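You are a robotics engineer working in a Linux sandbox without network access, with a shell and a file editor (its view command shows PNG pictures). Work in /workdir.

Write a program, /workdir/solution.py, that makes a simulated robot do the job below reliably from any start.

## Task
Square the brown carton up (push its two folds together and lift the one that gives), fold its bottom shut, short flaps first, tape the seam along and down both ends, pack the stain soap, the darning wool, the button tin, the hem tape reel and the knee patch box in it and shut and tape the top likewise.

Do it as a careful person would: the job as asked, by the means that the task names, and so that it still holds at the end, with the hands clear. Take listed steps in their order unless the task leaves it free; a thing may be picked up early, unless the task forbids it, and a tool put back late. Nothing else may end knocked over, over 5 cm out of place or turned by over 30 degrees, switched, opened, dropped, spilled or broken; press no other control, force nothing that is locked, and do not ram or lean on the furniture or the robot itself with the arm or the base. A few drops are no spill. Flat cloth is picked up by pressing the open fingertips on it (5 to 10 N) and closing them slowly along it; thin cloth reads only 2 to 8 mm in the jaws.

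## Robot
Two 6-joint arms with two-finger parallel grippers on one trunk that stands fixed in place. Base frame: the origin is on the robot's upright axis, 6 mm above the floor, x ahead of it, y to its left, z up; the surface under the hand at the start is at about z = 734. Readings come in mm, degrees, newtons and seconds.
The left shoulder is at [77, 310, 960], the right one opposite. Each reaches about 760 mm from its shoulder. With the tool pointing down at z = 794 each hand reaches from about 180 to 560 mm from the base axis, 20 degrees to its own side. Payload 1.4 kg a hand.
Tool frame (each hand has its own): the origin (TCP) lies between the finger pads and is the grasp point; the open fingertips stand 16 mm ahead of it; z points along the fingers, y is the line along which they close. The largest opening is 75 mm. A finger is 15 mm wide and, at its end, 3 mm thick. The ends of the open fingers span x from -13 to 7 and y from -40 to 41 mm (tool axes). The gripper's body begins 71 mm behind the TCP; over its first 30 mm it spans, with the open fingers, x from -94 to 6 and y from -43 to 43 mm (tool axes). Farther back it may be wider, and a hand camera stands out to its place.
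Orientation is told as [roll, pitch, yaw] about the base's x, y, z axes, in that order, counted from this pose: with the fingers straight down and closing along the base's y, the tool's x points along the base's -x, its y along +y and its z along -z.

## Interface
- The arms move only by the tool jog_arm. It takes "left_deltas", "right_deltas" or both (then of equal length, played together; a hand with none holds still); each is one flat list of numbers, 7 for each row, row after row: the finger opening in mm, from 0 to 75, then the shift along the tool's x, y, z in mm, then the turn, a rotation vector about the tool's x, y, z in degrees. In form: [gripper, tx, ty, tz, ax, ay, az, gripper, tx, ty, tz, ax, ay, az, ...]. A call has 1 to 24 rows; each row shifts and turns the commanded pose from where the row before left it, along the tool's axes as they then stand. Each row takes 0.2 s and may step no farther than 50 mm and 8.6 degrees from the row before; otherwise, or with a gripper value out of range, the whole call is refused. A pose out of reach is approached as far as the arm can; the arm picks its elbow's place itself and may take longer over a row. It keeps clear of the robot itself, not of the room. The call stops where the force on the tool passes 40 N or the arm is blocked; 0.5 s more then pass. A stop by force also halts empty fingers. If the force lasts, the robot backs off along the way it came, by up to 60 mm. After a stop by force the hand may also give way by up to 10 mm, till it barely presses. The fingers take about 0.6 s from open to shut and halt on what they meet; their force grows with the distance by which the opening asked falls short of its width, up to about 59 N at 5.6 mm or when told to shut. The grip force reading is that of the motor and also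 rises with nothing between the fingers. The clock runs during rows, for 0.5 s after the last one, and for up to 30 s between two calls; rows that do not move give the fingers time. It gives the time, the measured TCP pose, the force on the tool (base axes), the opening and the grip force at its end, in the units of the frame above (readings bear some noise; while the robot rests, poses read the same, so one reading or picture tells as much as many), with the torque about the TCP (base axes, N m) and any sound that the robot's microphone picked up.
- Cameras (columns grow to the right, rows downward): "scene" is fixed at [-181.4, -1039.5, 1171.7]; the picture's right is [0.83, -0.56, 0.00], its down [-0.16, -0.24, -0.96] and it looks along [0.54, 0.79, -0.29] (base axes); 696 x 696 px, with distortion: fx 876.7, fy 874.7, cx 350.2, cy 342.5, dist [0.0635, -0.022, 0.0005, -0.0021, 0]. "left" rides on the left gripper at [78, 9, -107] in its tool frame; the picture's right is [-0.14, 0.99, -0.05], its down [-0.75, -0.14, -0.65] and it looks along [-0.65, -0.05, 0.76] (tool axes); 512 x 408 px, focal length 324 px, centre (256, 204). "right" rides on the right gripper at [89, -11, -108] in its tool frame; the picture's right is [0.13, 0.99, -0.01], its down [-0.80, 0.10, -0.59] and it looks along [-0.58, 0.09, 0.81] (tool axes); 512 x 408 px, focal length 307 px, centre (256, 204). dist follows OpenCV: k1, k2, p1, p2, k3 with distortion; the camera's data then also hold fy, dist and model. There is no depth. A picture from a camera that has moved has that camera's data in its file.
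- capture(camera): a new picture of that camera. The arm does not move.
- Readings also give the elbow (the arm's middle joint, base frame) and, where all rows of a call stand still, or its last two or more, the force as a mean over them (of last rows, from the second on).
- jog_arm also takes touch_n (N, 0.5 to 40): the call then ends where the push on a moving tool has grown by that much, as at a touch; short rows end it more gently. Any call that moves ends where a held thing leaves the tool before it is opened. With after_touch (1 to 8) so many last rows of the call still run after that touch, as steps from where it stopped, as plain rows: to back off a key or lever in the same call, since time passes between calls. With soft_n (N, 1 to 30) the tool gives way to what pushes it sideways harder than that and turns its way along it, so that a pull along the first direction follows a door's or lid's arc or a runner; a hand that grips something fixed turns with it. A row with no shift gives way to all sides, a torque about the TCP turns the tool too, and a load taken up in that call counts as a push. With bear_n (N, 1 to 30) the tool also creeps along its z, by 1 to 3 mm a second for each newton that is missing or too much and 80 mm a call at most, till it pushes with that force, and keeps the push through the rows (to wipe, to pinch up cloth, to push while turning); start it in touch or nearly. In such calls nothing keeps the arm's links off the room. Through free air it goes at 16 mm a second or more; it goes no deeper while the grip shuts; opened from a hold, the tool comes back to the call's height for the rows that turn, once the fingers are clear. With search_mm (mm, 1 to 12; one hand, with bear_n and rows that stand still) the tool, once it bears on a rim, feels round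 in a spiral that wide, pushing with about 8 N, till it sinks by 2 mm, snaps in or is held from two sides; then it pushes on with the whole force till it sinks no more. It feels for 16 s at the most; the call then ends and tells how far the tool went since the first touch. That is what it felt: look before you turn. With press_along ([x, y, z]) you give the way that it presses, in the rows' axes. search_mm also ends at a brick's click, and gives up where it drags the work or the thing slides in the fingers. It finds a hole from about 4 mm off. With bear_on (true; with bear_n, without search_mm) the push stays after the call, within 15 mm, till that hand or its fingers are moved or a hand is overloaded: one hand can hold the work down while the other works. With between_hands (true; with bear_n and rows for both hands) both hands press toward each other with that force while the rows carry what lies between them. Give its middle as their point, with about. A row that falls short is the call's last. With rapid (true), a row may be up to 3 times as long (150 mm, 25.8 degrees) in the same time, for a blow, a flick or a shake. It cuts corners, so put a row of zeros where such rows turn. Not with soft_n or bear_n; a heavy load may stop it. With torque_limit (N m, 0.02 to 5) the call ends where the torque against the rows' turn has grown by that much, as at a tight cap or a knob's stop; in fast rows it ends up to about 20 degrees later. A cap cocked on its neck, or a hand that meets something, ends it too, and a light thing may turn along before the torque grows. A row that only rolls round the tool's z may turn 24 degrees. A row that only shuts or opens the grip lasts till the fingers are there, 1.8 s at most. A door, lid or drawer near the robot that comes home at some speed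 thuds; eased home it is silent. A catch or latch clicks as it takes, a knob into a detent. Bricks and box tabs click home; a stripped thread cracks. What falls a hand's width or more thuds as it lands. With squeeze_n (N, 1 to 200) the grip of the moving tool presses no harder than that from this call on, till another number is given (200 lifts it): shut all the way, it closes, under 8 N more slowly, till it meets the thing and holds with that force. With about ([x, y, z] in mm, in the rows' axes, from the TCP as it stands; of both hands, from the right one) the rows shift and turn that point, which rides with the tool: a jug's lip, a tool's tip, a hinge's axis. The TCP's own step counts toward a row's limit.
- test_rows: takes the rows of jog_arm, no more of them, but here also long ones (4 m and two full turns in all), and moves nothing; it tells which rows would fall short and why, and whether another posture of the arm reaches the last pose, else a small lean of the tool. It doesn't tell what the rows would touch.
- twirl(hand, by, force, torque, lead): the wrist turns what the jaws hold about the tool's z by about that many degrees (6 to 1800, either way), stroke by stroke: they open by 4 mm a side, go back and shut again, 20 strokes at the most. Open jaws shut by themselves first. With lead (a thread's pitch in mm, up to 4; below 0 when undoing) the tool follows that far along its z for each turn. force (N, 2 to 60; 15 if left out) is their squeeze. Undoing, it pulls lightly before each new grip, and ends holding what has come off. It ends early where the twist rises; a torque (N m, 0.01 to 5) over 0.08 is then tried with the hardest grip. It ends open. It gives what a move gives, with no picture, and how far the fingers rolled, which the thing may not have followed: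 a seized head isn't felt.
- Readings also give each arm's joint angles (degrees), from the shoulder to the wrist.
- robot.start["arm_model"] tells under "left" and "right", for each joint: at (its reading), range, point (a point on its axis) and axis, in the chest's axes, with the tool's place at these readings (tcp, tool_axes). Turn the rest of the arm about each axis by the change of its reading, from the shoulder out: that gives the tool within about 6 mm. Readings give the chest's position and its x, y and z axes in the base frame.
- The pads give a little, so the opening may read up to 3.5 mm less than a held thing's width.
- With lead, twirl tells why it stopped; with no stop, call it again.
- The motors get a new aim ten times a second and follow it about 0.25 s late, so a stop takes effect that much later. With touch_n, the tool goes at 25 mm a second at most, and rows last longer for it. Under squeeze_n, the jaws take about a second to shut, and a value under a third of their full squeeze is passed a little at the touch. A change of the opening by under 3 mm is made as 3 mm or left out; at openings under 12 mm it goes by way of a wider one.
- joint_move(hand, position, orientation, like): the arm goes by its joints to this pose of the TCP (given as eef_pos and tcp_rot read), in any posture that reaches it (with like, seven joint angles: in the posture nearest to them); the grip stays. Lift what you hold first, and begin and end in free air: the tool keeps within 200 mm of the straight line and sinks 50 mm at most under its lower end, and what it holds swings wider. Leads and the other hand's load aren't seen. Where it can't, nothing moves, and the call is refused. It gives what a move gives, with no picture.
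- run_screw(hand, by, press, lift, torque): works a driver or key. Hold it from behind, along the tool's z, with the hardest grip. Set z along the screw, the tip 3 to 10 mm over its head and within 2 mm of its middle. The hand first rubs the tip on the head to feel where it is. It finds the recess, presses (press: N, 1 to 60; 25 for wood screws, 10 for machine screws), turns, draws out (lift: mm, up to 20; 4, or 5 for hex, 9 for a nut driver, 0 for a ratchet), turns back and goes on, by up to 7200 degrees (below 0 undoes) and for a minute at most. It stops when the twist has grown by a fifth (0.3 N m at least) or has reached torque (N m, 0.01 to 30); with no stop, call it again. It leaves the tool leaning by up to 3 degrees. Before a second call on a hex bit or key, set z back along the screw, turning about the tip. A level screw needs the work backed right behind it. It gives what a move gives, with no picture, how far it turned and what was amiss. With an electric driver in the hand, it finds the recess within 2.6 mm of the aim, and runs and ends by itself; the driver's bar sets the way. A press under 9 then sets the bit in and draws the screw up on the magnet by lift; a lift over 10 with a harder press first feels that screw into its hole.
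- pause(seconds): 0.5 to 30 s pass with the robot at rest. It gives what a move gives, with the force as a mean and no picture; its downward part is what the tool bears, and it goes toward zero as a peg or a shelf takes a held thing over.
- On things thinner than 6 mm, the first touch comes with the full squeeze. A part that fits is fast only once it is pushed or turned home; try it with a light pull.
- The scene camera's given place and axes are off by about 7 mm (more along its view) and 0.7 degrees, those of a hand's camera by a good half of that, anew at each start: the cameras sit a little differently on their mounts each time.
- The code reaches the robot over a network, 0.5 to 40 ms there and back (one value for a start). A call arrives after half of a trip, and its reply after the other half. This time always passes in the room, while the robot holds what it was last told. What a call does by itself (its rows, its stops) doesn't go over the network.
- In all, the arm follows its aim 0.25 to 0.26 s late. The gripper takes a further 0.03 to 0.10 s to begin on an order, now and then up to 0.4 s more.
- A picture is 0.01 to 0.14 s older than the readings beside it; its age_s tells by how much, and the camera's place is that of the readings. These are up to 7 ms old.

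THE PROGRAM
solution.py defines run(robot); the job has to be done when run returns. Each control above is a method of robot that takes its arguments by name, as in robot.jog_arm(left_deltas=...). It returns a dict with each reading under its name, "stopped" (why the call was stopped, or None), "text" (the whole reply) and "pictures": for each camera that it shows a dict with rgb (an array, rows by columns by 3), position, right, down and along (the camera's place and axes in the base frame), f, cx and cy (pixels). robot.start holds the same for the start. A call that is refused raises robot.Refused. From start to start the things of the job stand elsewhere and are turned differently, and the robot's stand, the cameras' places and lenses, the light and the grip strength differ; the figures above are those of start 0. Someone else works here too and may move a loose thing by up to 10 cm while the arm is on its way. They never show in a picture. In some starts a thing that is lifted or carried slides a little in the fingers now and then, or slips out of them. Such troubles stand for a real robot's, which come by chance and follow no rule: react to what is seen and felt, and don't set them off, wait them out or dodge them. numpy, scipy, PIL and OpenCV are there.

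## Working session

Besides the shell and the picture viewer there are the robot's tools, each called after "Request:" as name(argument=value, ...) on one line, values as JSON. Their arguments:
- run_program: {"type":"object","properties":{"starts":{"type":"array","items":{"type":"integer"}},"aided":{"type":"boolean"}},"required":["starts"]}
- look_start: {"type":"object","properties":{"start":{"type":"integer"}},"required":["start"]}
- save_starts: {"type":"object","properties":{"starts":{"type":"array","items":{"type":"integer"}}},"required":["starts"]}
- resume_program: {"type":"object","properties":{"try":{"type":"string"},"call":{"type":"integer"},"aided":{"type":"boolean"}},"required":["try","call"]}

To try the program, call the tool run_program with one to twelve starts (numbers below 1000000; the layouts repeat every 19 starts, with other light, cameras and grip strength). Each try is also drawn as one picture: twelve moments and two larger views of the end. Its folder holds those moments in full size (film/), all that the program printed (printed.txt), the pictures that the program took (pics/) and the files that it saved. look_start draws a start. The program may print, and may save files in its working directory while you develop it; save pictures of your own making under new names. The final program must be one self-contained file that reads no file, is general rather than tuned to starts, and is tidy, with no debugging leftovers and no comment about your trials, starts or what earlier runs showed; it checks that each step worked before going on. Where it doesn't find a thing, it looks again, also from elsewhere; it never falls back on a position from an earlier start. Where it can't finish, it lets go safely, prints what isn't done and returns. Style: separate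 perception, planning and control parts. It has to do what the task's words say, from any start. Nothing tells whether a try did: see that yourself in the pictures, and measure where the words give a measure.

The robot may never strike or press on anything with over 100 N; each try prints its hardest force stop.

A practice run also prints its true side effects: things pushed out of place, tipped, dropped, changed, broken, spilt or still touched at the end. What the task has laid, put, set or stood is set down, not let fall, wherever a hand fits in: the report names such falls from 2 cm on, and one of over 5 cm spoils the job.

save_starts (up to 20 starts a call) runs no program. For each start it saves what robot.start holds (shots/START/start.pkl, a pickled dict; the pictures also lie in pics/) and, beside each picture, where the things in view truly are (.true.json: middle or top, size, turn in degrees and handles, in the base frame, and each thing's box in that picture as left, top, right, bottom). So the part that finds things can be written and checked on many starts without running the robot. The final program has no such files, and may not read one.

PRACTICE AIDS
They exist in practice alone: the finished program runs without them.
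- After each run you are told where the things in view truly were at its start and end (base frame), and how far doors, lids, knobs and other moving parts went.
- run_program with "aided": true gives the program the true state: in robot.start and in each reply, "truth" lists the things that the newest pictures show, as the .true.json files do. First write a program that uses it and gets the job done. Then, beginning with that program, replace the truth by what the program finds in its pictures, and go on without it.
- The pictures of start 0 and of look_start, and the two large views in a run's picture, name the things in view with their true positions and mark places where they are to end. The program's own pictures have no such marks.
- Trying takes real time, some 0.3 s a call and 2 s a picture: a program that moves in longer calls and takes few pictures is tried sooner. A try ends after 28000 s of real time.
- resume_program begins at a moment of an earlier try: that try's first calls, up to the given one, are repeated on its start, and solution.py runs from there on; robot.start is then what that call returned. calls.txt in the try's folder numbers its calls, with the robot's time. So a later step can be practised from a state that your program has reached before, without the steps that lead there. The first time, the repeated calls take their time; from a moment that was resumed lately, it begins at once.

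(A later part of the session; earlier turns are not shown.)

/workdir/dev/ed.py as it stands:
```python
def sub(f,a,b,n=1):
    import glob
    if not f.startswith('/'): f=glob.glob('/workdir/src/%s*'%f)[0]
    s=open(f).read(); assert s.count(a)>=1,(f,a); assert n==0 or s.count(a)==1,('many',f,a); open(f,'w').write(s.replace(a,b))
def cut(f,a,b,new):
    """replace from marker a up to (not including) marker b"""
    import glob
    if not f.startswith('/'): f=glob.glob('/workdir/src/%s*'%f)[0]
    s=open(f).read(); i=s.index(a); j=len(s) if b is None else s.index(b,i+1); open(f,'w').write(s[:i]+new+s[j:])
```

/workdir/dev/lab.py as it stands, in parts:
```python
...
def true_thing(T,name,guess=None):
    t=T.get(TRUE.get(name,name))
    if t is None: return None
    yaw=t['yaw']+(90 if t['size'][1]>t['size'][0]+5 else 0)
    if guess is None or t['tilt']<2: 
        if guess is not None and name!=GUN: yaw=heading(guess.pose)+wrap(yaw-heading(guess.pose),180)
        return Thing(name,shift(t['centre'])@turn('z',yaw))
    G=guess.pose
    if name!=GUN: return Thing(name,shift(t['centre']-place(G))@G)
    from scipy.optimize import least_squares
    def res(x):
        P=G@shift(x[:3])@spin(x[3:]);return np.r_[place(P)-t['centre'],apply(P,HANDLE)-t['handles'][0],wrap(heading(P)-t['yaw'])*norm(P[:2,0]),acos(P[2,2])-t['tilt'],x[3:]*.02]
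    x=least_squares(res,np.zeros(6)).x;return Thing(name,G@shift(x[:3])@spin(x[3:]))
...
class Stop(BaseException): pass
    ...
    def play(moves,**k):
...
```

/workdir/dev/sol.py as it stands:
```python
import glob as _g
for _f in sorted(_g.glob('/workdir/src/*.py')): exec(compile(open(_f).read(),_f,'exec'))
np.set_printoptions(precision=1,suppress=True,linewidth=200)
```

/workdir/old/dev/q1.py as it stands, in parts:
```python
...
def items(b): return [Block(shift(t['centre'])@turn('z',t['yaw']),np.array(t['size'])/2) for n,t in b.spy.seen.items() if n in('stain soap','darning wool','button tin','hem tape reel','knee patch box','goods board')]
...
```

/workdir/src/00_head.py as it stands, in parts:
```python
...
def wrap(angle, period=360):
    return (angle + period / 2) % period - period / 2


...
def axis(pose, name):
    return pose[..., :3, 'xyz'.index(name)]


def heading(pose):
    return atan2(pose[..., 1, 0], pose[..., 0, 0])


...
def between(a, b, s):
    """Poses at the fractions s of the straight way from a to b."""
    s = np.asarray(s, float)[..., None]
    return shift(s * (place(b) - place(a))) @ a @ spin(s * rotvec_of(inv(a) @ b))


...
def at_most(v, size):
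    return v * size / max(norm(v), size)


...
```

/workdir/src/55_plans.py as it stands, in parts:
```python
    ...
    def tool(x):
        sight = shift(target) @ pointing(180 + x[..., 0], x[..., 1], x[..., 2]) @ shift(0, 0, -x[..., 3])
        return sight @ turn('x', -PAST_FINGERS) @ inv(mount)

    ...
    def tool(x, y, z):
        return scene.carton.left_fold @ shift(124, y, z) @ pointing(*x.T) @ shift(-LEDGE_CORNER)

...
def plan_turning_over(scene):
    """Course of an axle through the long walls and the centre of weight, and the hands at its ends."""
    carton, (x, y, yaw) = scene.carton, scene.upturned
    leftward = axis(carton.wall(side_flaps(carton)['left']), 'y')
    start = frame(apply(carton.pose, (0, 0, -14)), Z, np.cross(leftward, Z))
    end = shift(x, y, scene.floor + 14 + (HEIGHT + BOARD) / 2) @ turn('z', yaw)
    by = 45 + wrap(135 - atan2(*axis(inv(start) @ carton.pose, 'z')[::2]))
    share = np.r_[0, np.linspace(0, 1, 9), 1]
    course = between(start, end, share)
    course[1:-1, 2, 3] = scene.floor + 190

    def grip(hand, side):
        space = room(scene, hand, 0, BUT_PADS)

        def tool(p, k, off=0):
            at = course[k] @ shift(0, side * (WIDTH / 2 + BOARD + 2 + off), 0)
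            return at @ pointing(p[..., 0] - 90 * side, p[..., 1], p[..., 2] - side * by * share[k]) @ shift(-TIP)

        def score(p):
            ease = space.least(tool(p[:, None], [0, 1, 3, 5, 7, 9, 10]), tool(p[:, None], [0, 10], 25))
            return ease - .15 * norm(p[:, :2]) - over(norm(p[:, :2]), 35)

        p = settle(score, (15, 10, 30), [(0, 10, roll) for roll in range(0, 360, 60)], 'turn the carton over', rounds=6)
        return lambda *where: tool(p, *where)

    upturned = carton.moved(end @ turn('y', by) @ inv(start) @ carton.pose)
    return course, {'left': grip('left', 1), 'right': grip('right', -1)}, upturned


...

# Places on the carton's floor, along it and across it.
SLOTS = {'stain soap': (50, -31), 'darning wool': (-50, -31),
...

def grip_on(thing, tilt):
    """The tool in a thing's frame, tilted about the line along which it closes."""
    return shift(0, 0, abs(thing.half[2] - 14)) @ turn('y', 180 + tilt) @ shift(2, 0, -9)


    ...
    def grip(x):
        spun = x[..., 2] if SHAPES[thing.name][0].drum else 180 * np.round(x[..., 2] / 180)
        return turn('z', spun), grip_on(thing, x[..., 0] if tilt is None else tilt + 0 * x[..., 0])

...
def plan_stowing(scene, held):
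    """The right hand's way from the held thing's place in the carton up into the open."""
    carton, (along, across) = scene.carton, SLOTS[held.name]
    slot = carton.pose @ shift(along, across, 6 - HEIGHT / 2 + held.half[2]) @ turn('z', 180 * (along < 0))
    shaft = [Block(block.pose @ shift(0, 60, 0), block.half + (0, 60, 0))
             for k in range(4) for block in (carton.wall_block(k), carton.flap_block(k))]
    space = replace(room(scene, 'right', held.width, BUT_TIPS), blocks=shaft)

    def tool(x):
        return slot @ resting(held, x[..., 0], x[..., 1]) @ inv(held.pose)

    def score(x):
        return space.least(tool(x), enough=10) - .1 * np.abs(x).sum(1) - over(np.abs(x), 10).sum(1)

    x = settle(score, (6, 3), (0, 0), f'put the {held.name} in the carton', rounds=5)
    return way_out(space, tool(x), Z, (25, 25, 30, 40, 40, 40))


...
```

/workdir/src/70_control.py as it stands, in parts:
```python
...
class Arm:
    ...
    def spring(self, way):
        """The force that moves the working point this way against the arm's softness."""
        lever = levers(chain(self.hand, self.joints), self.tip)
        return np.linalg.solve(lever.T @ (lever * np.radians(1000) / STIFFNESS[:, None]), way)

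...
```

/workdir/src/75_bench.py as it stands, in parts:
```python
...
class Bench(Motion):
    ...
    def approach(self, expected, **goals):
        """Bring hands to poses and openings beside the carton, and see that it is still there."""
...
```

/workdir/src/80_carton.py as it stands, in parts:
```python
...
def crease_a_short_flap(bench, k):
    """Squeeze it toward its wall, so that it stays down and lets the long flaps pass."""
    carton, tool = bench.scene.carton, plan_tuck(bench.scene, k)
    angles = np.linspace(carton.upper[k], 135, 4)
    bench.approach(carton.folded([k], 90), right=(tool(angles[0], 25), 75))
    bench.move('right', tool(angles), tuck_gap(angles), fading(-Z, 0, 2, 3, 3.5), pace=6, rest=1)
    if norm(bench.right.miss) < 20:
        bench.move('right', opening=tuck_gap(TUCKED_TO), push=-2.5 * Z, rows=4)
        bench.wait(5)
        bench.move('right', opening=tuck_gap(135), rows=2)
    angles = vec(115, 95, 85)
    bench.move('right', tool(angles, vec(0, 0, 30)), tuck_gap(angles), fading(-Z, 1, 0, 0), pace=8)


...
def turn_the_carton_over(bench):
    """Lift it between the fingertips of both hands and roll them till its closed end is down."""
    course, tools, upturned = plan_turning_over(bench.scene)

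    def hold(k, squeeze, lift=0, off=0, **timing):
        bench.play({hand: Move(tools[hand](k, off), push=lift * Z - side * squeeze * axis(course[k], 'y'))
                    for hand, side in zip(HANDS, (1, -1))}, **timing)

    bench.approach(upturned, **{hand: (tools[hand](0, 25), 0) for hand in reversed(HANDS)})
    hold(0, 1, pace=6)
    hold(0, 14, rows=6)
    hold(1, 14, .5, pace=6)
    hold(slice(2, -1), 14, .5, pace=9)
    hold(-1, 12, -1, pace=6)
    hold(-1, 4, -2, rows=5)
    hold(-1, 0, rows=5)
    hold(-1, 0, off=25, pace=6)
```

```bash
cd /workdir
cat > /tmp/e.py <<'E'
from ed import *
cut('80',"    def hold(k, squeeze",None,'''    bias = {hand: 0 * Z for hand in HANDS}

    def hold(k, squeeze, lift=0, off=0, **timing):
        across = axis(course[k], 'y')
        bench.play({hand: Move(tools[hand](k, off), push=lift * Z - side * squeeze * across + bias[hand])
                    for hand, side in zip(HANDS, (1, -1))}, **timing)
        for hand, arm in bench.arms.items():
            back = arm.spring(arm.miss - across * (arm.miss @ across))
            bias[hand] = at_most(.7 * bias[hand] + .3 * (back - across * (back @ across)), squeeze / 4 + .01)

    bench.approach(upturned, **{hand: (tools[hand](0, 25), 0) for hand in reversed(HANDS)})
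    hold(0, 1, pace=6)
    hold(0, 7.5, rows=5)
    for k in range(1, len(course) - 1):
        hold(k, 7.5, .5, pace=7)
    hold(-1, 7, -1, pace=6)
    hold(-1, 3, -2, rows=5)
    hold(-1, 0, rows=4)
    hold(-1, 0, off=25, pace=6)
''')
sub('80',"plan_turning_over(bench.scene)\n\n    bias","plan_turning_over(bench.scene)\n    bias")
cut('55',"    share = np.r_[0, np.linspace(0, 1, 9), 1]","\n    def grip(hand","""    share = np.clip(np.arange(-3, 11) / 6, 0, 1)
    course = between(start, end, share)
    course[:, 2, 3] = np.interp(range(14), (0, 3, 9, 13), (start[2, 3], scene.floor + 195, scene.floor + 170, end[2, 3]))
""")
sub('55',"[0, 1, 3, 5, 7, 9, 10]), tool(p[:, None], [0, 10], 25)","[0, 3, 5, 6, 7, 9, 13]), tool(p[:, None], [0, 13], 25)")
cut('55',"# Places on the carton's floor","\n\ndef grip_on","""# Places in the carton: along it, across it and above its floor.
SLOTS = {'stain soap': (45, -31, 0), 'darning wool': (-47, -31, 0),
         'hem tape reel': (38, 31, 0), 'button tin': (-38, 33, 0), 'knee patch box': (38, 0, 28)}
""")
sub('55',"(along, across) = scene","(along, across, up) = scene")
sub('55',"across, 6 - HEIGHT","across, up + 6 - HEIGHT")
L='/workdir/dev/lab.py'
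sub(L,"wrap(yaw-heading(guess.pose),180)","wrap(yaw-heading(guess.pose),180)*(not SHAPES[name][0].drum)")
E
dev/py /tmp/e.py; dev/py dev/lab.py 7; dev/use "calls=900"
```

```text
7 END 732 sim 1435 real 32 cpu 32 32s ['The carton is packed and sealed.']
```

Request:
resume_program(try="057_start7", call=552, aided=true)

```text
start 7: the program ran to its end; ended at 1436 s after 119 calls; force stops 0; side effects: none; picture: runs/058_start7/film.png
truly, at the start (base frame, mm): brown carton middle [497.0, -123.0, 749.0], turned -88.0 degrees; stain soap middle [374.0, 167.0, 768.0], turned 13.0 degrees; brown carton inside top [452.0, -125.0, 826.0], turned -88.0 degrees; darning wool middle [472.0, 114.0, 774.0], turned 96.0 degrees; button tin middle [396.0, 86.0, 767.0], turned 166.0 degrees; hem tape reel middle [459.0, 180.0, 768.0], turned -138.0 degrees; knee patch box middle [573.0, 154.0, 765.0], turned 73.0 degrees; brown carton left bottom flap middle [411.0, -91.0, 756.0], turned to 0.0 degrees (shut 90.0, open 0.0); brown carton front bottom flap middle [408.0, -126.0, 749.0], turned to 0.0 degrees (shut 90.0, open 0.0); brown carton left wall middle [495.0, -88.0, 756.0], turned to 2.0 degrees (shut 90.0, open 0.0); brown carton back bottom flap middle [413.0, -276.0, 759.0], turned to 0.0 degrees (shut 90.0, open 0.0); brown carton right bottom flap middle [418.0, -311.0, 752.0], turned to -0.0 degrees (shut 90.0, open 0.0); brown carton back wall middle [502.0, -273.0, 759.0], turned to 178.0 degrees (shut 90.0, open 0.0); brown carton left top flap middle [580.0, -85.0, 756.0], turned to 0.0 degrees (shut 90.0, open 0.0); brown carton front top flap middle [585.0, -120.0, 749.0], turned to 0.0 degrees (shut 90.0, open 0.0); brown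 carton right wall middle [503.0, -308.0, 752.0], turned to 2.0 degrees (shut 90.0, open 0.0)
truly, at the end (base frame, mm): brown carton middle [492.0, -184.0, 800.0], turned -86.0 degrees; darning wool middle [469.0, -242.0, 775.0], turned 4.0 degrees; brown carton back top flap middle [339.0, -202.0, 889.0], turned to -1.0 degrees (shut 90.0, open 0.0); brown carton right top flap middle [420.0, -268.0, 854.0], turned to 80.0 degrees (shut 90.0, open 0.0); brown carton right wall middle [424.0, -305.0, 800.0], turned to 87.5 degrees (shut 90.0, open 0.0); brown carton back wall middle [339.0, -202.0, 800.0], turned to 92.5 degrees (shut 90.0, open 0.0); brown carton front top flap middle [493.0, -184.0, 889.0], turned to -1.4 degrees (shut 90.0, open 0.0); brown carton left top flap middle [412.0, -119.0, 857.0], turned to 75.3 degrees (shut 90.0, open 0.0); brown carton back bottom flap middle [377.0, -200.0, 750.0], turned to 89.9 degrees (shut 90.0, open 0.0); red tape gun middle [510.0, -523.0, 777.0], turned -22.0 degrees; goods board middle [474.0, 135.0, 751.0], turned -74.0 degrees; brown carton front bottom flap middle [454.0, -187.0, 749.0], turned to 89.9 degrees (shut 90.0, open 0.0); brown carton left wall middle [407.0, -82.0, 800.0], turned to 87.5 degrees (shut 90.0, open 0.0)
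truly, parts that move: brown carton left bottom flap turns from 90 (shut) to 0 (open) degrees: 0 at the start, 0 to 89.8 on the way, 89.7 at the end; brown carton front bottom flap turns from 90 (shut) to 0 (open) degrees: 0 at the start, 0 to 90.3 on the way, 89.9 at the end; brown carton left wall turns from 90 (shut) to 0 (open) degrees: 2 at the start, 2 to 87.5 on the way, 87.5 at the end; brown carton back bottom flap turns from 90 (shut) to 0 (open) degrees: 0 at the start, 0 to 90.3 on the way, 89.9 at the end; brown carton right bottom flap turns from 90 (shut) to 0 (open) degrees: -0 at the start, -0 to 90.2 on the way, 89.7 at the end; brown carton back wall turns from 90 (shut) to 0 (open) degrees: 178 at the start, 92.5 to 178 on the way, 92.5 at the end; brown carton left top flap turns from 90 (shut) to 0 (open) degrees: 0 at the start, -4.3 to 124.9 on the way, 75.3 at the end; brown carton front top flap turns from 90 (shut) to 0 (open) degrees: 0 at the start, -6.1 to 2 on the way, -1.4 at the end
669 Not done: fold the top shut, tape the top (could not crease a short flap).
```

```bash
cd /workdir; dev/sum 058
```

```text
== /workdir/runs/058_start7
552 step; 552 fold_a_short_flap;  -> C[416 -199 800] y95 t0 sq92 u[74 -1 -1 -1]
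577 fold_a_short_flap;  -> C[417 -196 800] y95 t0 sq92 u[74 -1 79 -1]
602 crease_a_short_flap;  -> C[417 -199 800] y95 t0 sq92 u[74 -1 80 -1]
613 crease_a_short_flap;  -> C[416 -198 800] y95 t0 sq92 u[75 -1 80 -1]
627 crease_a_short_flap;  -> C[416 -196 800] y95 t0 sq92 u[75 -1 80 -1]
641 crease_a_short_flap;  -> C[416 -195 800] y94 t0 sq92 u[75 -1 80 -1]
655 crease_a_short_flap;  -> C[416 -193 800] y94 t0 sq92 u[75 -1 80 -1]
!! Not done: fold the top shut, tape the top (could not crease a short flap).; END 671 sim 1436 real 342 cpu 6; 
```

```bash
cd /workdir
cat > /tmp/e.py <<'E'
from ed import *
cut('55',"# Places in the carton:","\n\ndef grip_on","""# Places along the carton, across it and above its floor. What stands tall is in the middle,
# where the short flaps pass it as they are creased.
SLOTS = {'stain soap': (-44, 31, 0), 'darning wool': (0, -32, 0), 'button tin': (30, 31, 0),
         'hem tape reel': (-4, -33, 40), 'knee patch box': (0, 34, 28)}
""")
sub('80',"push=-2.5 * Z, rows=4)","push=-2.5 * Z, rows=4, squeeze_n=14)")
E
dev/py /tmp/e.py; dev/py dev/lab.py 7; dev/use "calls=900"
```

```text
7 END 754 sim 1491 real 30 cpu 29 30s ['The carton is packed and sealed.']
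```

Request:
resume_program(try="053_start7", call=342, aided=true)

```text
start 7: the program ran to its end; ended at 1580 s after 421 calls; force stops 0; side effects: none; picture: runs/059_start7/film.png
truly, at the start (base frame, mm): brown carton middle [497.0, -123.0, 749.0], turned -88.0 degrees; stain soap middle [374.0, 167.0, 768.0], turned 13.0 degrees; brown carton inside top [452.0, -125.0, 826.0], turned -88.0 degrees; darning wool middle [472.0, 114.0, 774.0], turned 96.0 degrees; button tin middle [396.0, 86.0, 767.0], turned 166.0 degrees; hem tape reel middle [459.0, 180.0, 768.0], turned -138.0 degrees; knee patch box middle [573.0, 154.0, 765.0], turned 73.0 degrees; brown carton left bottom flap middle [411.0, -91.0, 756.0], turned to 0.0 degrees (shut 90.0, open 0.0); brown carton front bottom flap middle [408.0, -126.0, 749.0], turned to 0.0 degrees (shut 90.0, open 0.0); brown carton left wall middle [495.0, -88.0, 756.0], turned to 2.0 degrees (shut 90.0, open 0.0); brown carton back bottom flap middle [413.0, -276.0, 759.0], turned to 0.0 degrees (shut 90.0, open 0.0); brown carton right bottom flap middle [418.0, -311.0, 752.0], turned to -0.0 degrees (shut 90.0, open 0.0); brown carton back wall middle [502.0, -273.0, 759.0], turned to 178.0 degrees (shut 90.0, open 0.0); brown carton left top flap middle [580.0, -85.0, 756.0], turned to 0.0 degrees (shut 90.0, open 0.0); brown carton front top flap middle [585.0, -120.0, 749.0], turned to 0.0 degrees (shut 90.0, open 0.0); brown carton right wall middle [503.0, -308.0, 752.0], turned to 2.0 degrees (shut 90.0, open 0.0)
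truly, at the end (base frame, mm): brown carton middle [448.0, -103.0, 800.0], turned 1.0 degrees; brown carton left top flap middle [380.0, -180.0, 847.0], turned to 90.0 degrees (shut 90.0, open 0.0); brown carton back top flap middle [458.0, -218.0, 851.0], turned to 90.3 degrees (shut 90.0, open 0.0); brown carton left wall middle [342.0, -183.0, 800.0], turned to 87.5 degrees (shut 90.0, open 0.0); brown carton back wall middle [459.0, -257.0, 800.0], turned to 92.5 degrees (shut 90.0, open 0.0); brown carton front top flap middle [449.0, -141.0, 851.0], turned to 90.3 degrees (shut 90.0, open 0.0); goods board middle [474.0, 135.0, 751.0], turned -74.0 degrees; brown carton back bottom flap middle [458.0, -218.0, 749.0], turned to 90.0 degrees (shut 90.0, open 0.0); red tape gun middle [512.0, -526.0, 777.0], turned -23.0 degrees
truly, parts that move: brown carton left bottom flap turns from 90 (shut) to 0 (open) degrees: 0 at the start, 0 to 89.9 on the way, 89.7 at the end; brown carton front bottom flap turns from 90 (shut) to 0 (open) degrees: 0 at the start, 0 to 90.3 on the way, 90 at the end; brown carton left wall turns from 90 (shut) to 0 (open) degrees: 2 at the start, 2 to 87.5 on the way, 87.5 at the end; brown carton back bottom flap turns from 90 (shut) to 0 (open) degrees: 0 at the start, 0 to 90.3 on the way, 90 at the end; brown carton right bottom flap turns from 90 (shut) to 0 (open) degrees: -0 at the start, -0 to 90.2 on the way, 89.7 at the end; brown carton back wall turns from 90 (shut) to 0 (open) degrees: 178 at the start, 92.5 to 178 on the way, 92.5 at the end; brown carton left top flap turns from 90 (shut) to 0 (open) degrees: 0 at the start, -0.8 to 147.3 on the way, 90 at the end; brown carton front top flap turns from 90 (shut) to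 0 (open) degrees: 0 at the start, -1.6 to 90.4 on the way, 90.3 at the end
761 The carton is packed and sealed.
```

```bash
cd /workdir; dev/sum 059; grep turn_the: runs/059_start7/log.txt | sed -E 's/ sq8[0-9] u\[90 90 90 90\]//; s/ F\[[^]]*\] g0//g; s/turn_the:[0-9]*//' | head -18
```

```text
== /workdir/runs/059_start7
342 step; 342 turn_the_carton_over;  -> C[442 -168 800] y-8 t180 sq88 u[90 90 90 90]
374 step; 374 slide_the_carton;  -> C[424 -201 800] y95 t0 sq92 u[0 -2 0 1]
387 stain soap; 413 darning wool; 432 darning wool; 459 button tin;   # 476 ['the right forearm leant on something, up to 6 N'];   # 477 ['the right forearm leant on something, up to 6 N']; 482 hem tape reel; 501 hem tape reel; 528 knee patch box; 547 knee patch box;  -> C[418 -207 800] y94 t0 sq92 u[-1 -1 -1 -2]
577 step; 577 fold_a_short_flap;  -> C[416 -208 800] y93 t0 sq92 u[79 -1 -1 -2]
602 fold_a_short_flap;  -> C[417 -207 800] y93 t0 sq92 u[79 -1 79 -1]
627 crease_a_short_flap;  -> C[416 -205 800] y93 t0 sq92 u[79 -1 88 -1]
638 crease_a_short_flap;  -> C[417 -208 800] y93 t0 sq92 u[88 -1 88 -1]
652 slide_the_carton;  -> C[452 -177 800] y-178 t0 sq92 u[88 0 88 -1]
665 fold_the_long_flaps;  -> C[453 -180 800] y-179 t0 sq92 u[88 41 88 43]
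691 step; 691 tape_the_seam;   # 745 ['heard: snap'];  -> C[453 -180 800] y-178 t0 sq92 u[90 90 90 90]
!! The carton is packed and sealed.; END 763 sim 1580 real 1192 cpu 25; 
349  C[446 -175 874] y176 t0 L[449 -97 866] m[2 2 -6] R[436 -254 856] m[4 -2 4]
350  L[448 -98 866] m[3 3 -6] R[437 -253 858] m[3 -3 2]
351  C[448 -173 883] y179 t3 L[447 -95 872] m[4 0 16] R[444 -250 895] m[-4 -6 -7]
352  C[447 -172 912] y179 t5 L[447 -95 898] m[4 0 17] R[445 -249 920] m[-5 -7 -5]
353  C[448 -172 941] y180 t3 L[447 -95 930] m[4 0 13] R[445 -249 947] m[-5 -7 -4]
354  C[447 -173 937] y175 t29 L[449 -95 928] m[4 1 11] R[441 -250 947] m[-3 -5 -8]
355  C[449 -174 940] y-176 t55 L[457 -98 950] m[-2 4 -16] R[433 -250 933] m[2 -3 2]
356  C[442 -168 929] y-138 t86 L[464 -94 939] m[-7 1 -9] R[429 -247 927] m[4 -6 3]
357  C[438 -168 920] y-16 t117 L[460 -93 924] m[-1 0 2] R[429 -249 923] m[2 -2 3]
358  C[437 -167 920] y-10 t148 L[458 -92 919] m[3 0 3] R[430 -249 922] m[-1 -1 0]
359  C[439 -168 920] y-8 t176 L[457 -92 915] m[6 1 3] R[427 -248 923] m[0 -1 -5]
360  C[439 -168 896] y-8 t177 L[458 -93 893] m[5 1 -1] R[428 -248 898] m[-1 0 -6]
361  C[441 -169 869] y-8 t177 L[459 -93 865] m[4 2 1] R[428 -248 872] m[-2 0 -6]
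362  C[442 -169 846] y-8 t176 L[460 -93 843] m[3 1 -2] R[428 -248 845] m[-2 0 -5]
363  C[440 -167 810] y-8 t178 L[458 -92 810] m[5 0 5] R[426 -248 815] m[1 0 0]
364  C[441 -168 804] y-8 t177 L[459 -91 808] m[4 0 6] R[428 -251 808] m[-1 3 7]
365  C[442 -168 800] y-8 t180 L[462 -92 812] m[1 1 3] R[429 -251 808] m[-2 3 6]
366  L[466 -67 801] m[3 0 13] R[422 -272 815] m[-1 -1 0]
```

```bash
cd /workdir && ls -la src dev && wc -l src/*.py
```

```text
dev:
total 80
drwxr-xr-x  4 agent agent  4096 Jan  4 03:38 .
drwxr-xr-x 10 agent agent  4096 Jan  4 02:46 ..
drwxr-xr-x  2 agent agent  4096 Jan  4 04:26 __pycache__
-rw-r--r--  1 agent agent   320 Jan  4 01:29 cal7.npy
-rwxr-xr-x  1 agent agent   301 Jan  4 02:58 dryall
-rw-r--r--  1 agent agent   510 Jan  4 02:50 ed.py
-rw-r--r--  1 agent agent 12273 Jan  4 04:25 lab.py
-rwxr-xr-x  1 agent agent    70 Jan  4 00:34 last
-rw-r--r--  1 agent agent   748 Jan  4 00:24 montage.py
-rw-r--r--  1 agent agent  1536 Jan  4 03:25 ov.py
-rw-r--r--  1 agent agent  1009 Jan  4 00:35 pics.py
-rwxr-xr-x  1 agent agent   107 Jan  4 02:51 py
-rwxr-xr-x  1 agent agent   171 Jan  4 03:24 seg
-rw-r--r--  1 agent agent   168 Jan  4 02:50 sol.py
drwxr-xr-x  2 agent agent  4096 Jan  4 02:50 states
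-rwxr-xr-x  1 agent agent   412 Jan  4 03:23 sum
-rwxr-xr-x  1 agent agent   229 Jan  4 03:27 use
-rw-r--r--  1 agent agent   840 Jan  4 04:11 x1.py

src:
total 108
drwxr-xr-x  2 agent agent  4096 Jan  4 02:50 .
drwxr-xr-x 10 agent agent  4096 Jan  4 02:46 ..
-rw-r--r--  1 agent agent  5201 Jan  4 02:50 00_head.py
-rw-r--r--  1 agent agent  4341 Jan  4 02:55 10_arm.py
-rw-r--r--  1 agent agent  6772 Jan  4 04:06 20_things.py
-rw-r--r--  1 agent agent  3749 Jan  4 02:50 30_cameras.py
-rw-r--r--  1 agent agent  3269 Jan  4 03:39 50_paths.py
-rw-r--r--  1 agent agent 24372 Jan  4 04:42 55_plans.py
-rw-r--r--  1 agent agent  8509 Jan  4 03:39 70_control.py
-rw-r--r--  1 agent agent  6297 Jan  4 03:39 75_bench.py
-rw-r--r--  1 agent agent 10058 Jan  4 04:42 80_carton.py
-rw-r--r--  1 agent agent  7128 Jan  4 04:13 82_things.py
-rw-r--r--  1 agent agent  2789 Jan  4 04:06 90_job.py
  173 src/00_head.py
   89 src/10_arm.py
  159 src/20_things.py
   83 src/30_cameras.py
   71 src/50_paths.py
  498 src/55_plans.py
  183 src/70_control.py
  142 src/75_bench.py
  201 src/80_carton.py
  157 src/82_things.py
   80 src/90_job.py
 1836 total
```

```bash
cd /workdir && cat src/00_head.py src/20_things.py
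```

```text
"""Square, close, tape, pack and seal a carton with a two-armed robot.

Units are mm, degrees and newtons. Poses are 4 x 4 matrices in the base frame;
most functions also take stacks of them.
"""
from collections import namedtuple
from contextlib import suppress
from dataclasses import dataclass, replace
from functools import cached_property
from itertools import product

import cv2
import numpy as np
from scipy.spatial.transform import Rotation

# ============================================================== geometry

X, Y, Z = np.eye(3)
inv = np.linalg.inv


def vec(*parts):
    return np.stack(np.broadcast_arrays(*parts), -1).astype(float)


def norm(v):
    return np.linalg.norm(v, axis=-1)


def unit(v):
    return v / norm(v)[..., None]


def cos(angle):
    return np.cos(np.radians(angle))


def sin(angle):
    return np.sin(np.radians(angle))


def atan2(y, x):
    return np.degrees(np.arctan2(y, x))


def acos(x):
    return np.degrees(np.arccos(np.clip(x, -1, 1)))


def wrap(angle, period=360):
    return (angle + period / 2) % period - period / 2


def shift(*v):
    """Pose that shifts by a vector, or by x, y, z."""
    v = np.asarray(v[0], float) if len(v) == 1 else vec(*v)
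    pose = np.tile(np.eye(4), v.shape[:-1] + (1, 1))
    pose[..., :3, 3] = v
    return pose


def turn(axis, angle):
    """Pose that turns about the axis 'x', 'y' or 'z'."""
    i, j = {'x': (1, 2), 'y': (2, 0), 'z': (0, 1)}[axis]
    pose = np.tile(np.eye(4), np.shape(angle) + (1, 1))
    pose[..., i, i] = pose[..., j, j] = cos(angle)
    pose[..., j, i] = sin(angle)
    pose[..., i, j] = -pose[..., j, i]
    return pose


def spin(rotvec):
    """Pose that turns by a rotation vector."""
    rotvec = np.array(rotvec, float)
    pose = np.tile(np.eye(4), rotvec.shape[:-1] + (1, 1))
    axes = Rotation.from_rotvec(rotvec.reshape(-1, 3), degrees=True).as_matrix()
    pose[..., :3, :3] = axes.reshape(rotvec.shape + (3,))
    return pose


def rotvec_of(pose):
    axes = np.array(pose[..., :3, :3]).reshape(-1, 3, 3)
    return Rotation.from_matrix(axes).as_rotvec(degrees=True).reshape(pose.shape[:-2] + (3,))


def frame(origin, z, x):
    """Pose with its z along z and its x as near to x as can be."""
    origin, z, x = np.broadcast_arrays(origin, z, x)
    z = unit(z)
    y = unit(np.cross(z, x))
    pose = shift(origin)
    pose[..., :3, :3] = np.stack([np.cross(y, z), y, z], -1)
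    return pose


def place(pose):
    return pose[..., :3, 3]


def axis(pose, name):
    return pose[..., :3, 'xyz'.index(name)]


def heading(pose):
    return atan2(pose[..., 1, 0], pose[..., 0, 0])


def apply(pose, points):
    """One point, or rows of points, carried from the pose's frame into the outer one."""
    points = np.asarray(points, float)
    if points.ndim == 1:
        return pose[..., :3, :3] @ points + place(pose)
    return points @ np.swapaxes(pose[..., :3, :3], -1, -2) + pose[..., None, :3, 3]


def between(a, b, s):
    """Poses at the fractions s of the straight way from a to b."""
    s = np.asarray(s, float)[..., None]
    return shift(s * (place(b) - place(a))) @ a @ spin(s * rotvec_of(inv(a) @ b))


def level(pose, height=None):
    """The pose without its lean, at its own height or another."""
    return shift(*place(pose)[:2], pose[2, 3] if height is None else height) @ turn('z', heading(pose))


def over(value, limit):
    return np.maximum(value - limit, 0)


def at_most(v, size):
    return v * size / max(norm(v), size)


Block = namedtuple('Block', 'pose half paint drum', defaults=(None, False))
CORNERS = np.array(list(product((-1, 1), repeat=3)))


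def corners_of(blocks):
    return np.concatenate([apply(block.pose, CORNERS * block.half) for block in blocks], -2)


def block_distance(points, blocks):
    """Signed distance from each point to the nearest block; a drum is round about its z."""
    x, y, z = np.ascontiguousarray(np.moveaxis(points, -1, 0), np.float32)
    nearest = np.full(x.shape, np.inf, np.float32)
    for pose, half, _, drum in blocks:
        back = np.moveaxis(np.float32(inv(pose)), (-2, -1), (0, 1))[..., None]
        u, v, w = (np.abs(a * x + b * y + c * z + d) for a, b, c, d in back[:3])
        if drum:
            u, v = np.sqrt(u * u + v * v), 0 * v
        u, v, w = u - float(half[0]), v - float(half[1]), w - float(half[2])
        outside = np.sqrt(over(u, 0)**2 + over(v, 0)**2 + over(w, 0)**2)
        nearest = np.minimum(nearest, outside + np.minimum(np.maximum(np.maximum(u, v), w), 0))
    return nearest


def best_of(score, spread, start=0, rounds=8, count=120):
    """Parameters with the highest score, and that score, by a narrowing random search."""
    rng = np.random.default_rng(0)
    spread = np.array(spread, float)
    kept = np.atleast_2d(start + 0 * spread)
    for k in range(rounds):
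        size = count * (3 if k == 0 else 1)
        trials = kept[rng.integers(len(kept), size=size)] + rng.normal(size=(size, len(spread))) * spread * .62**k
        trials = np.r_[kept, trials]
        scores = score(trials)
        kept = trials[np.argsort(-scores)[:rounds + 1 - k]]
    return kept[0], scores.max()


class Trouble(Exception):
    """A step that could not be done."""
# ============================================================== model: things

LENGTH, WIDTH, HEIGHT, FLAP, BOARD = 220, 150, 101.4, 75, 3.5
SHORT, LONG = (0, 2), (1, 3)


@dataclass(frozen=True)
class Carton:
    """Frame at the middle of the walls, x along the long ones, z toward the end being worked on.

    Walls 0 to 3 face +x, +y, -x, -y. A flap's angle is 0 in line with its wall and 90 when shut.
    """
    pose: np.ndarray
    corner: float = 90.0
    upper: tuple = (0, 0, 0, 0)
    lower: tuple = (0, 0, 0, 0)

    def wall(self, k):
        """Frame in the middle of a wall: y outward, z as the carton's."""
        side = WIDTH / 2 * vec(cos(self.corner), sin(self.corner), 0)
        own = shift(side) if k % 2 else shift(LENGTH / 2, 0, 0) @ turn('z', self.corner - 180)
        return self.pose @ turn('z', 180 * (k // 2)) @ own @ shift(0, BOARD / 2, 0)

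    def flap(self, k, angle=None, lower=False):
        """Frame on the middle of a flap's crease: y out of its outer face, z toward its free edge."""
        if angle is None:
            angle = (self.lower if lower else self.upper)[k]
        rise = HEIGHT / 2 - (0 if k % 2 else 4)
        return self.wall(k) @ turn('y', 180 * lower) @ shift(0, 0, rise) @ turn('x', angle)

    def wall_block(self, k):
        half = vec(LENGTH, BOARD, HEIGHT) / 2 if k % 2 else vec(WIDTH, BOARD, HEIGHT - 8) / 2
        return Block(self.wall(k), half, 'card')

    def flap_block(self, k, angle=None, lower=False):
        return Block(self.flap(k, angle, lower) @ shift(0, 0, FLAP / 2),
                     vec((LENGTH if k % 2 else WIDTH) / 2 - 3, BOARD / 2, FLAP / 2), 'card')

    def blocks(self, without=()):
        return ([self.wall_block(k) for k in range(4)]
                + [self.flap_block(k, lower=True) for k in range(4)]
                + [self.flap_block(k) for k in range(4) if k not in without])

    def folded(self, flaps, angle):
        return replace(self, upper=tuple(angle if k in flaps else a for k, a in enumerate(self.upper)))

    def moved(self, pose):
        return replace(self, pose=pose)

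    def other_end(self):
        """The same carton, told from its other end."""
        def mirrored(angles):
            return angles[2], angles[1], angles[0], angles[3]
        return Carton(self.pose @ turn('y', 180), 180 - self.corner, mirrored(self.lower), mirrored(self.upper))

    @property
    def left_fold(self):
        """While it lies on its side: frame under the left fold, x to the right fold, z up."""
        along, up = LENGTH / 2 + WIDTH / 2 * cos(self.corner), BOARD + WIDTH / 2 * sin(self.corner)
        return self.pose @ turn('x', -90) @ shift(-along, 0, -up)

    def lying(self, left_fold, corner):
        carton = replace(self, pose=np.eye(4), corner=corner)
        return carton.moved(left_fold @ inv(carton.left_fold))

    @property
    def lid(self):
        """Frame on the middle of the shut long flaps, x along the seam toward the robot."""
        return self.pose @ shift(0, 0, (HEIGHT + BOARD) / 2) @ turn('z', 180 * (self.pose[..., 0, 0] > 0))


# The tape gun lies on its side: x runs from the handle to the roller, z up.
HANDLE, ROLL, ROLLER = vec(-93.5, -17.2, 0), vec(38.5, 7.5, 0), vec(141.5, -50.5, 0)
ROLLER_RADIUS = 12
GUN, TRAY = 'tape gun', 'tray'
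GOODS = ('stain soap', 'darning wool', 'button tin', 'hem tape reel', 'knee patch box')
SHAPES = {
    GUN: [Block(shift(HANDLE), vec(60, 10, 17), 'red'), Block(shift(ROLL), vec(55, 55, 24), 'tape', True),
          Block(shift(ROLL), vec(38, 38, 25), 'red', True), Block(shift(ROLLER), vec(12, 12, 26), None, True),
          Block(shift(112, -12, 0), vec(24, 26, 29))],
    TRAY: [Block(np.eye(4), vec(145, 95, 3), 'wood')],
    'stain soap': [Block(np.eye(4), vec(75, 45, 28) / 2, 'yellow')],
    'darning wool': [Block(np.eye(4), vec(80, 50, 40) / 2, 'purple')],
    'button tin': [Block(np.eye(4), vec(54, 54, 27) / 2, 'teal', True)],
    'hem tape reel': [Block(np.eye(4), vec(50, 50, 28) / 2, 'white', True)],
    'knee patch box': [Block(np.eye(4), vec(70, 45, 22) / 2, 'green')],
}


@dataclass(frozen=True)
class Thing:
    """A rigid thing; the goods are gripped across their y."""
    name: str
    pose: np.ndarray

    @property
    def half(self):
        return np.max([block.half for block in SHAPES[self.name]], 0)

    @property
    def handle(self):
        return place(SHAPES[self.name][0].pose)

    @property
    def width(self):
        return 2 * SHAPES[self.name][0].half[1]

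    @property
    def weight(self):
        return 4.4 if self.name == GUN else .5

    @property
    def squeeze(self):
        return 200 if self.name == GUN else 10

    def moved(self, pose):
        return replace(self, pose=pose)

    def blocks(self):
        return [block._replace(pose=self.pose @ block.pose) for block in SHAPES[self.name]]

    def balls(self):
        """Balls that roughly fill the thing."""
        balls = []
        for pose, half, _, drum in self.blocks():
            radius = min(half.min(), 14)
            ring = np.arange(0, 360, 60)
            spots = np.r_[vec(cos(ring), sin(ring), 1), vec(sin(ring), cos(ring), -1)] if drum else CORNERS
            centres = apply(pose, np.unique((spots * (half - radius) / 2).round() * 2, axis=0))
            balls += [(*centre, radius) for centre in centres]
        return np.array(balls)


class Scene:
    """Where everything is believed to be, and where the work is done."""

    def __init__(self, floor, carton, things):
        self.floor, self.carton, self.things = floor, carton, things
        self.doubts = []        # other ways in which the carton may stand, till it is seen again
        self.gun_place = things[GUN].pose
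        far = max(570, corners_of(carton.blocks())[:, 0].max()) + 70
        self.backdrop = Block(shift(far, 0, floor) @ turn('y', 25) @ shift(200, 0, 0), vec(200, 900, 330))
        tray_side = corners_of(things[TRAY].blocks())[:, 1].min()
        line = min(tray_side - 110, -170)
        self.sideways = 425, min(tray_side - 150, -195), -85
        self.upturned = 445, line, -13

    def blocks(self, without=None):
        """All but the carton."""
        bodies = [thing for name, thing in self.things.items() if name != without] + self.doubts
        return [self.backdrop] + [block for body in bodies for block in body.blocks()]

    def standing(self, carton, x, y, yaw):
        """The carton upright on the table at that place."""
        carton = carton.moved(shift(x, y, 0) @ turn('z', yaw))
        return carton.moved(shift(0, 0, self.floor - corners_of(carton.blocks())[:, 2].min()) @ carton.pose)

    def holds(self, thing):
        return (np.abs(apply(inv(self.carton.pose), place(thing.pose))) < vec(LENGTH, WIDTH, HEIGHT) / 2).all()
```

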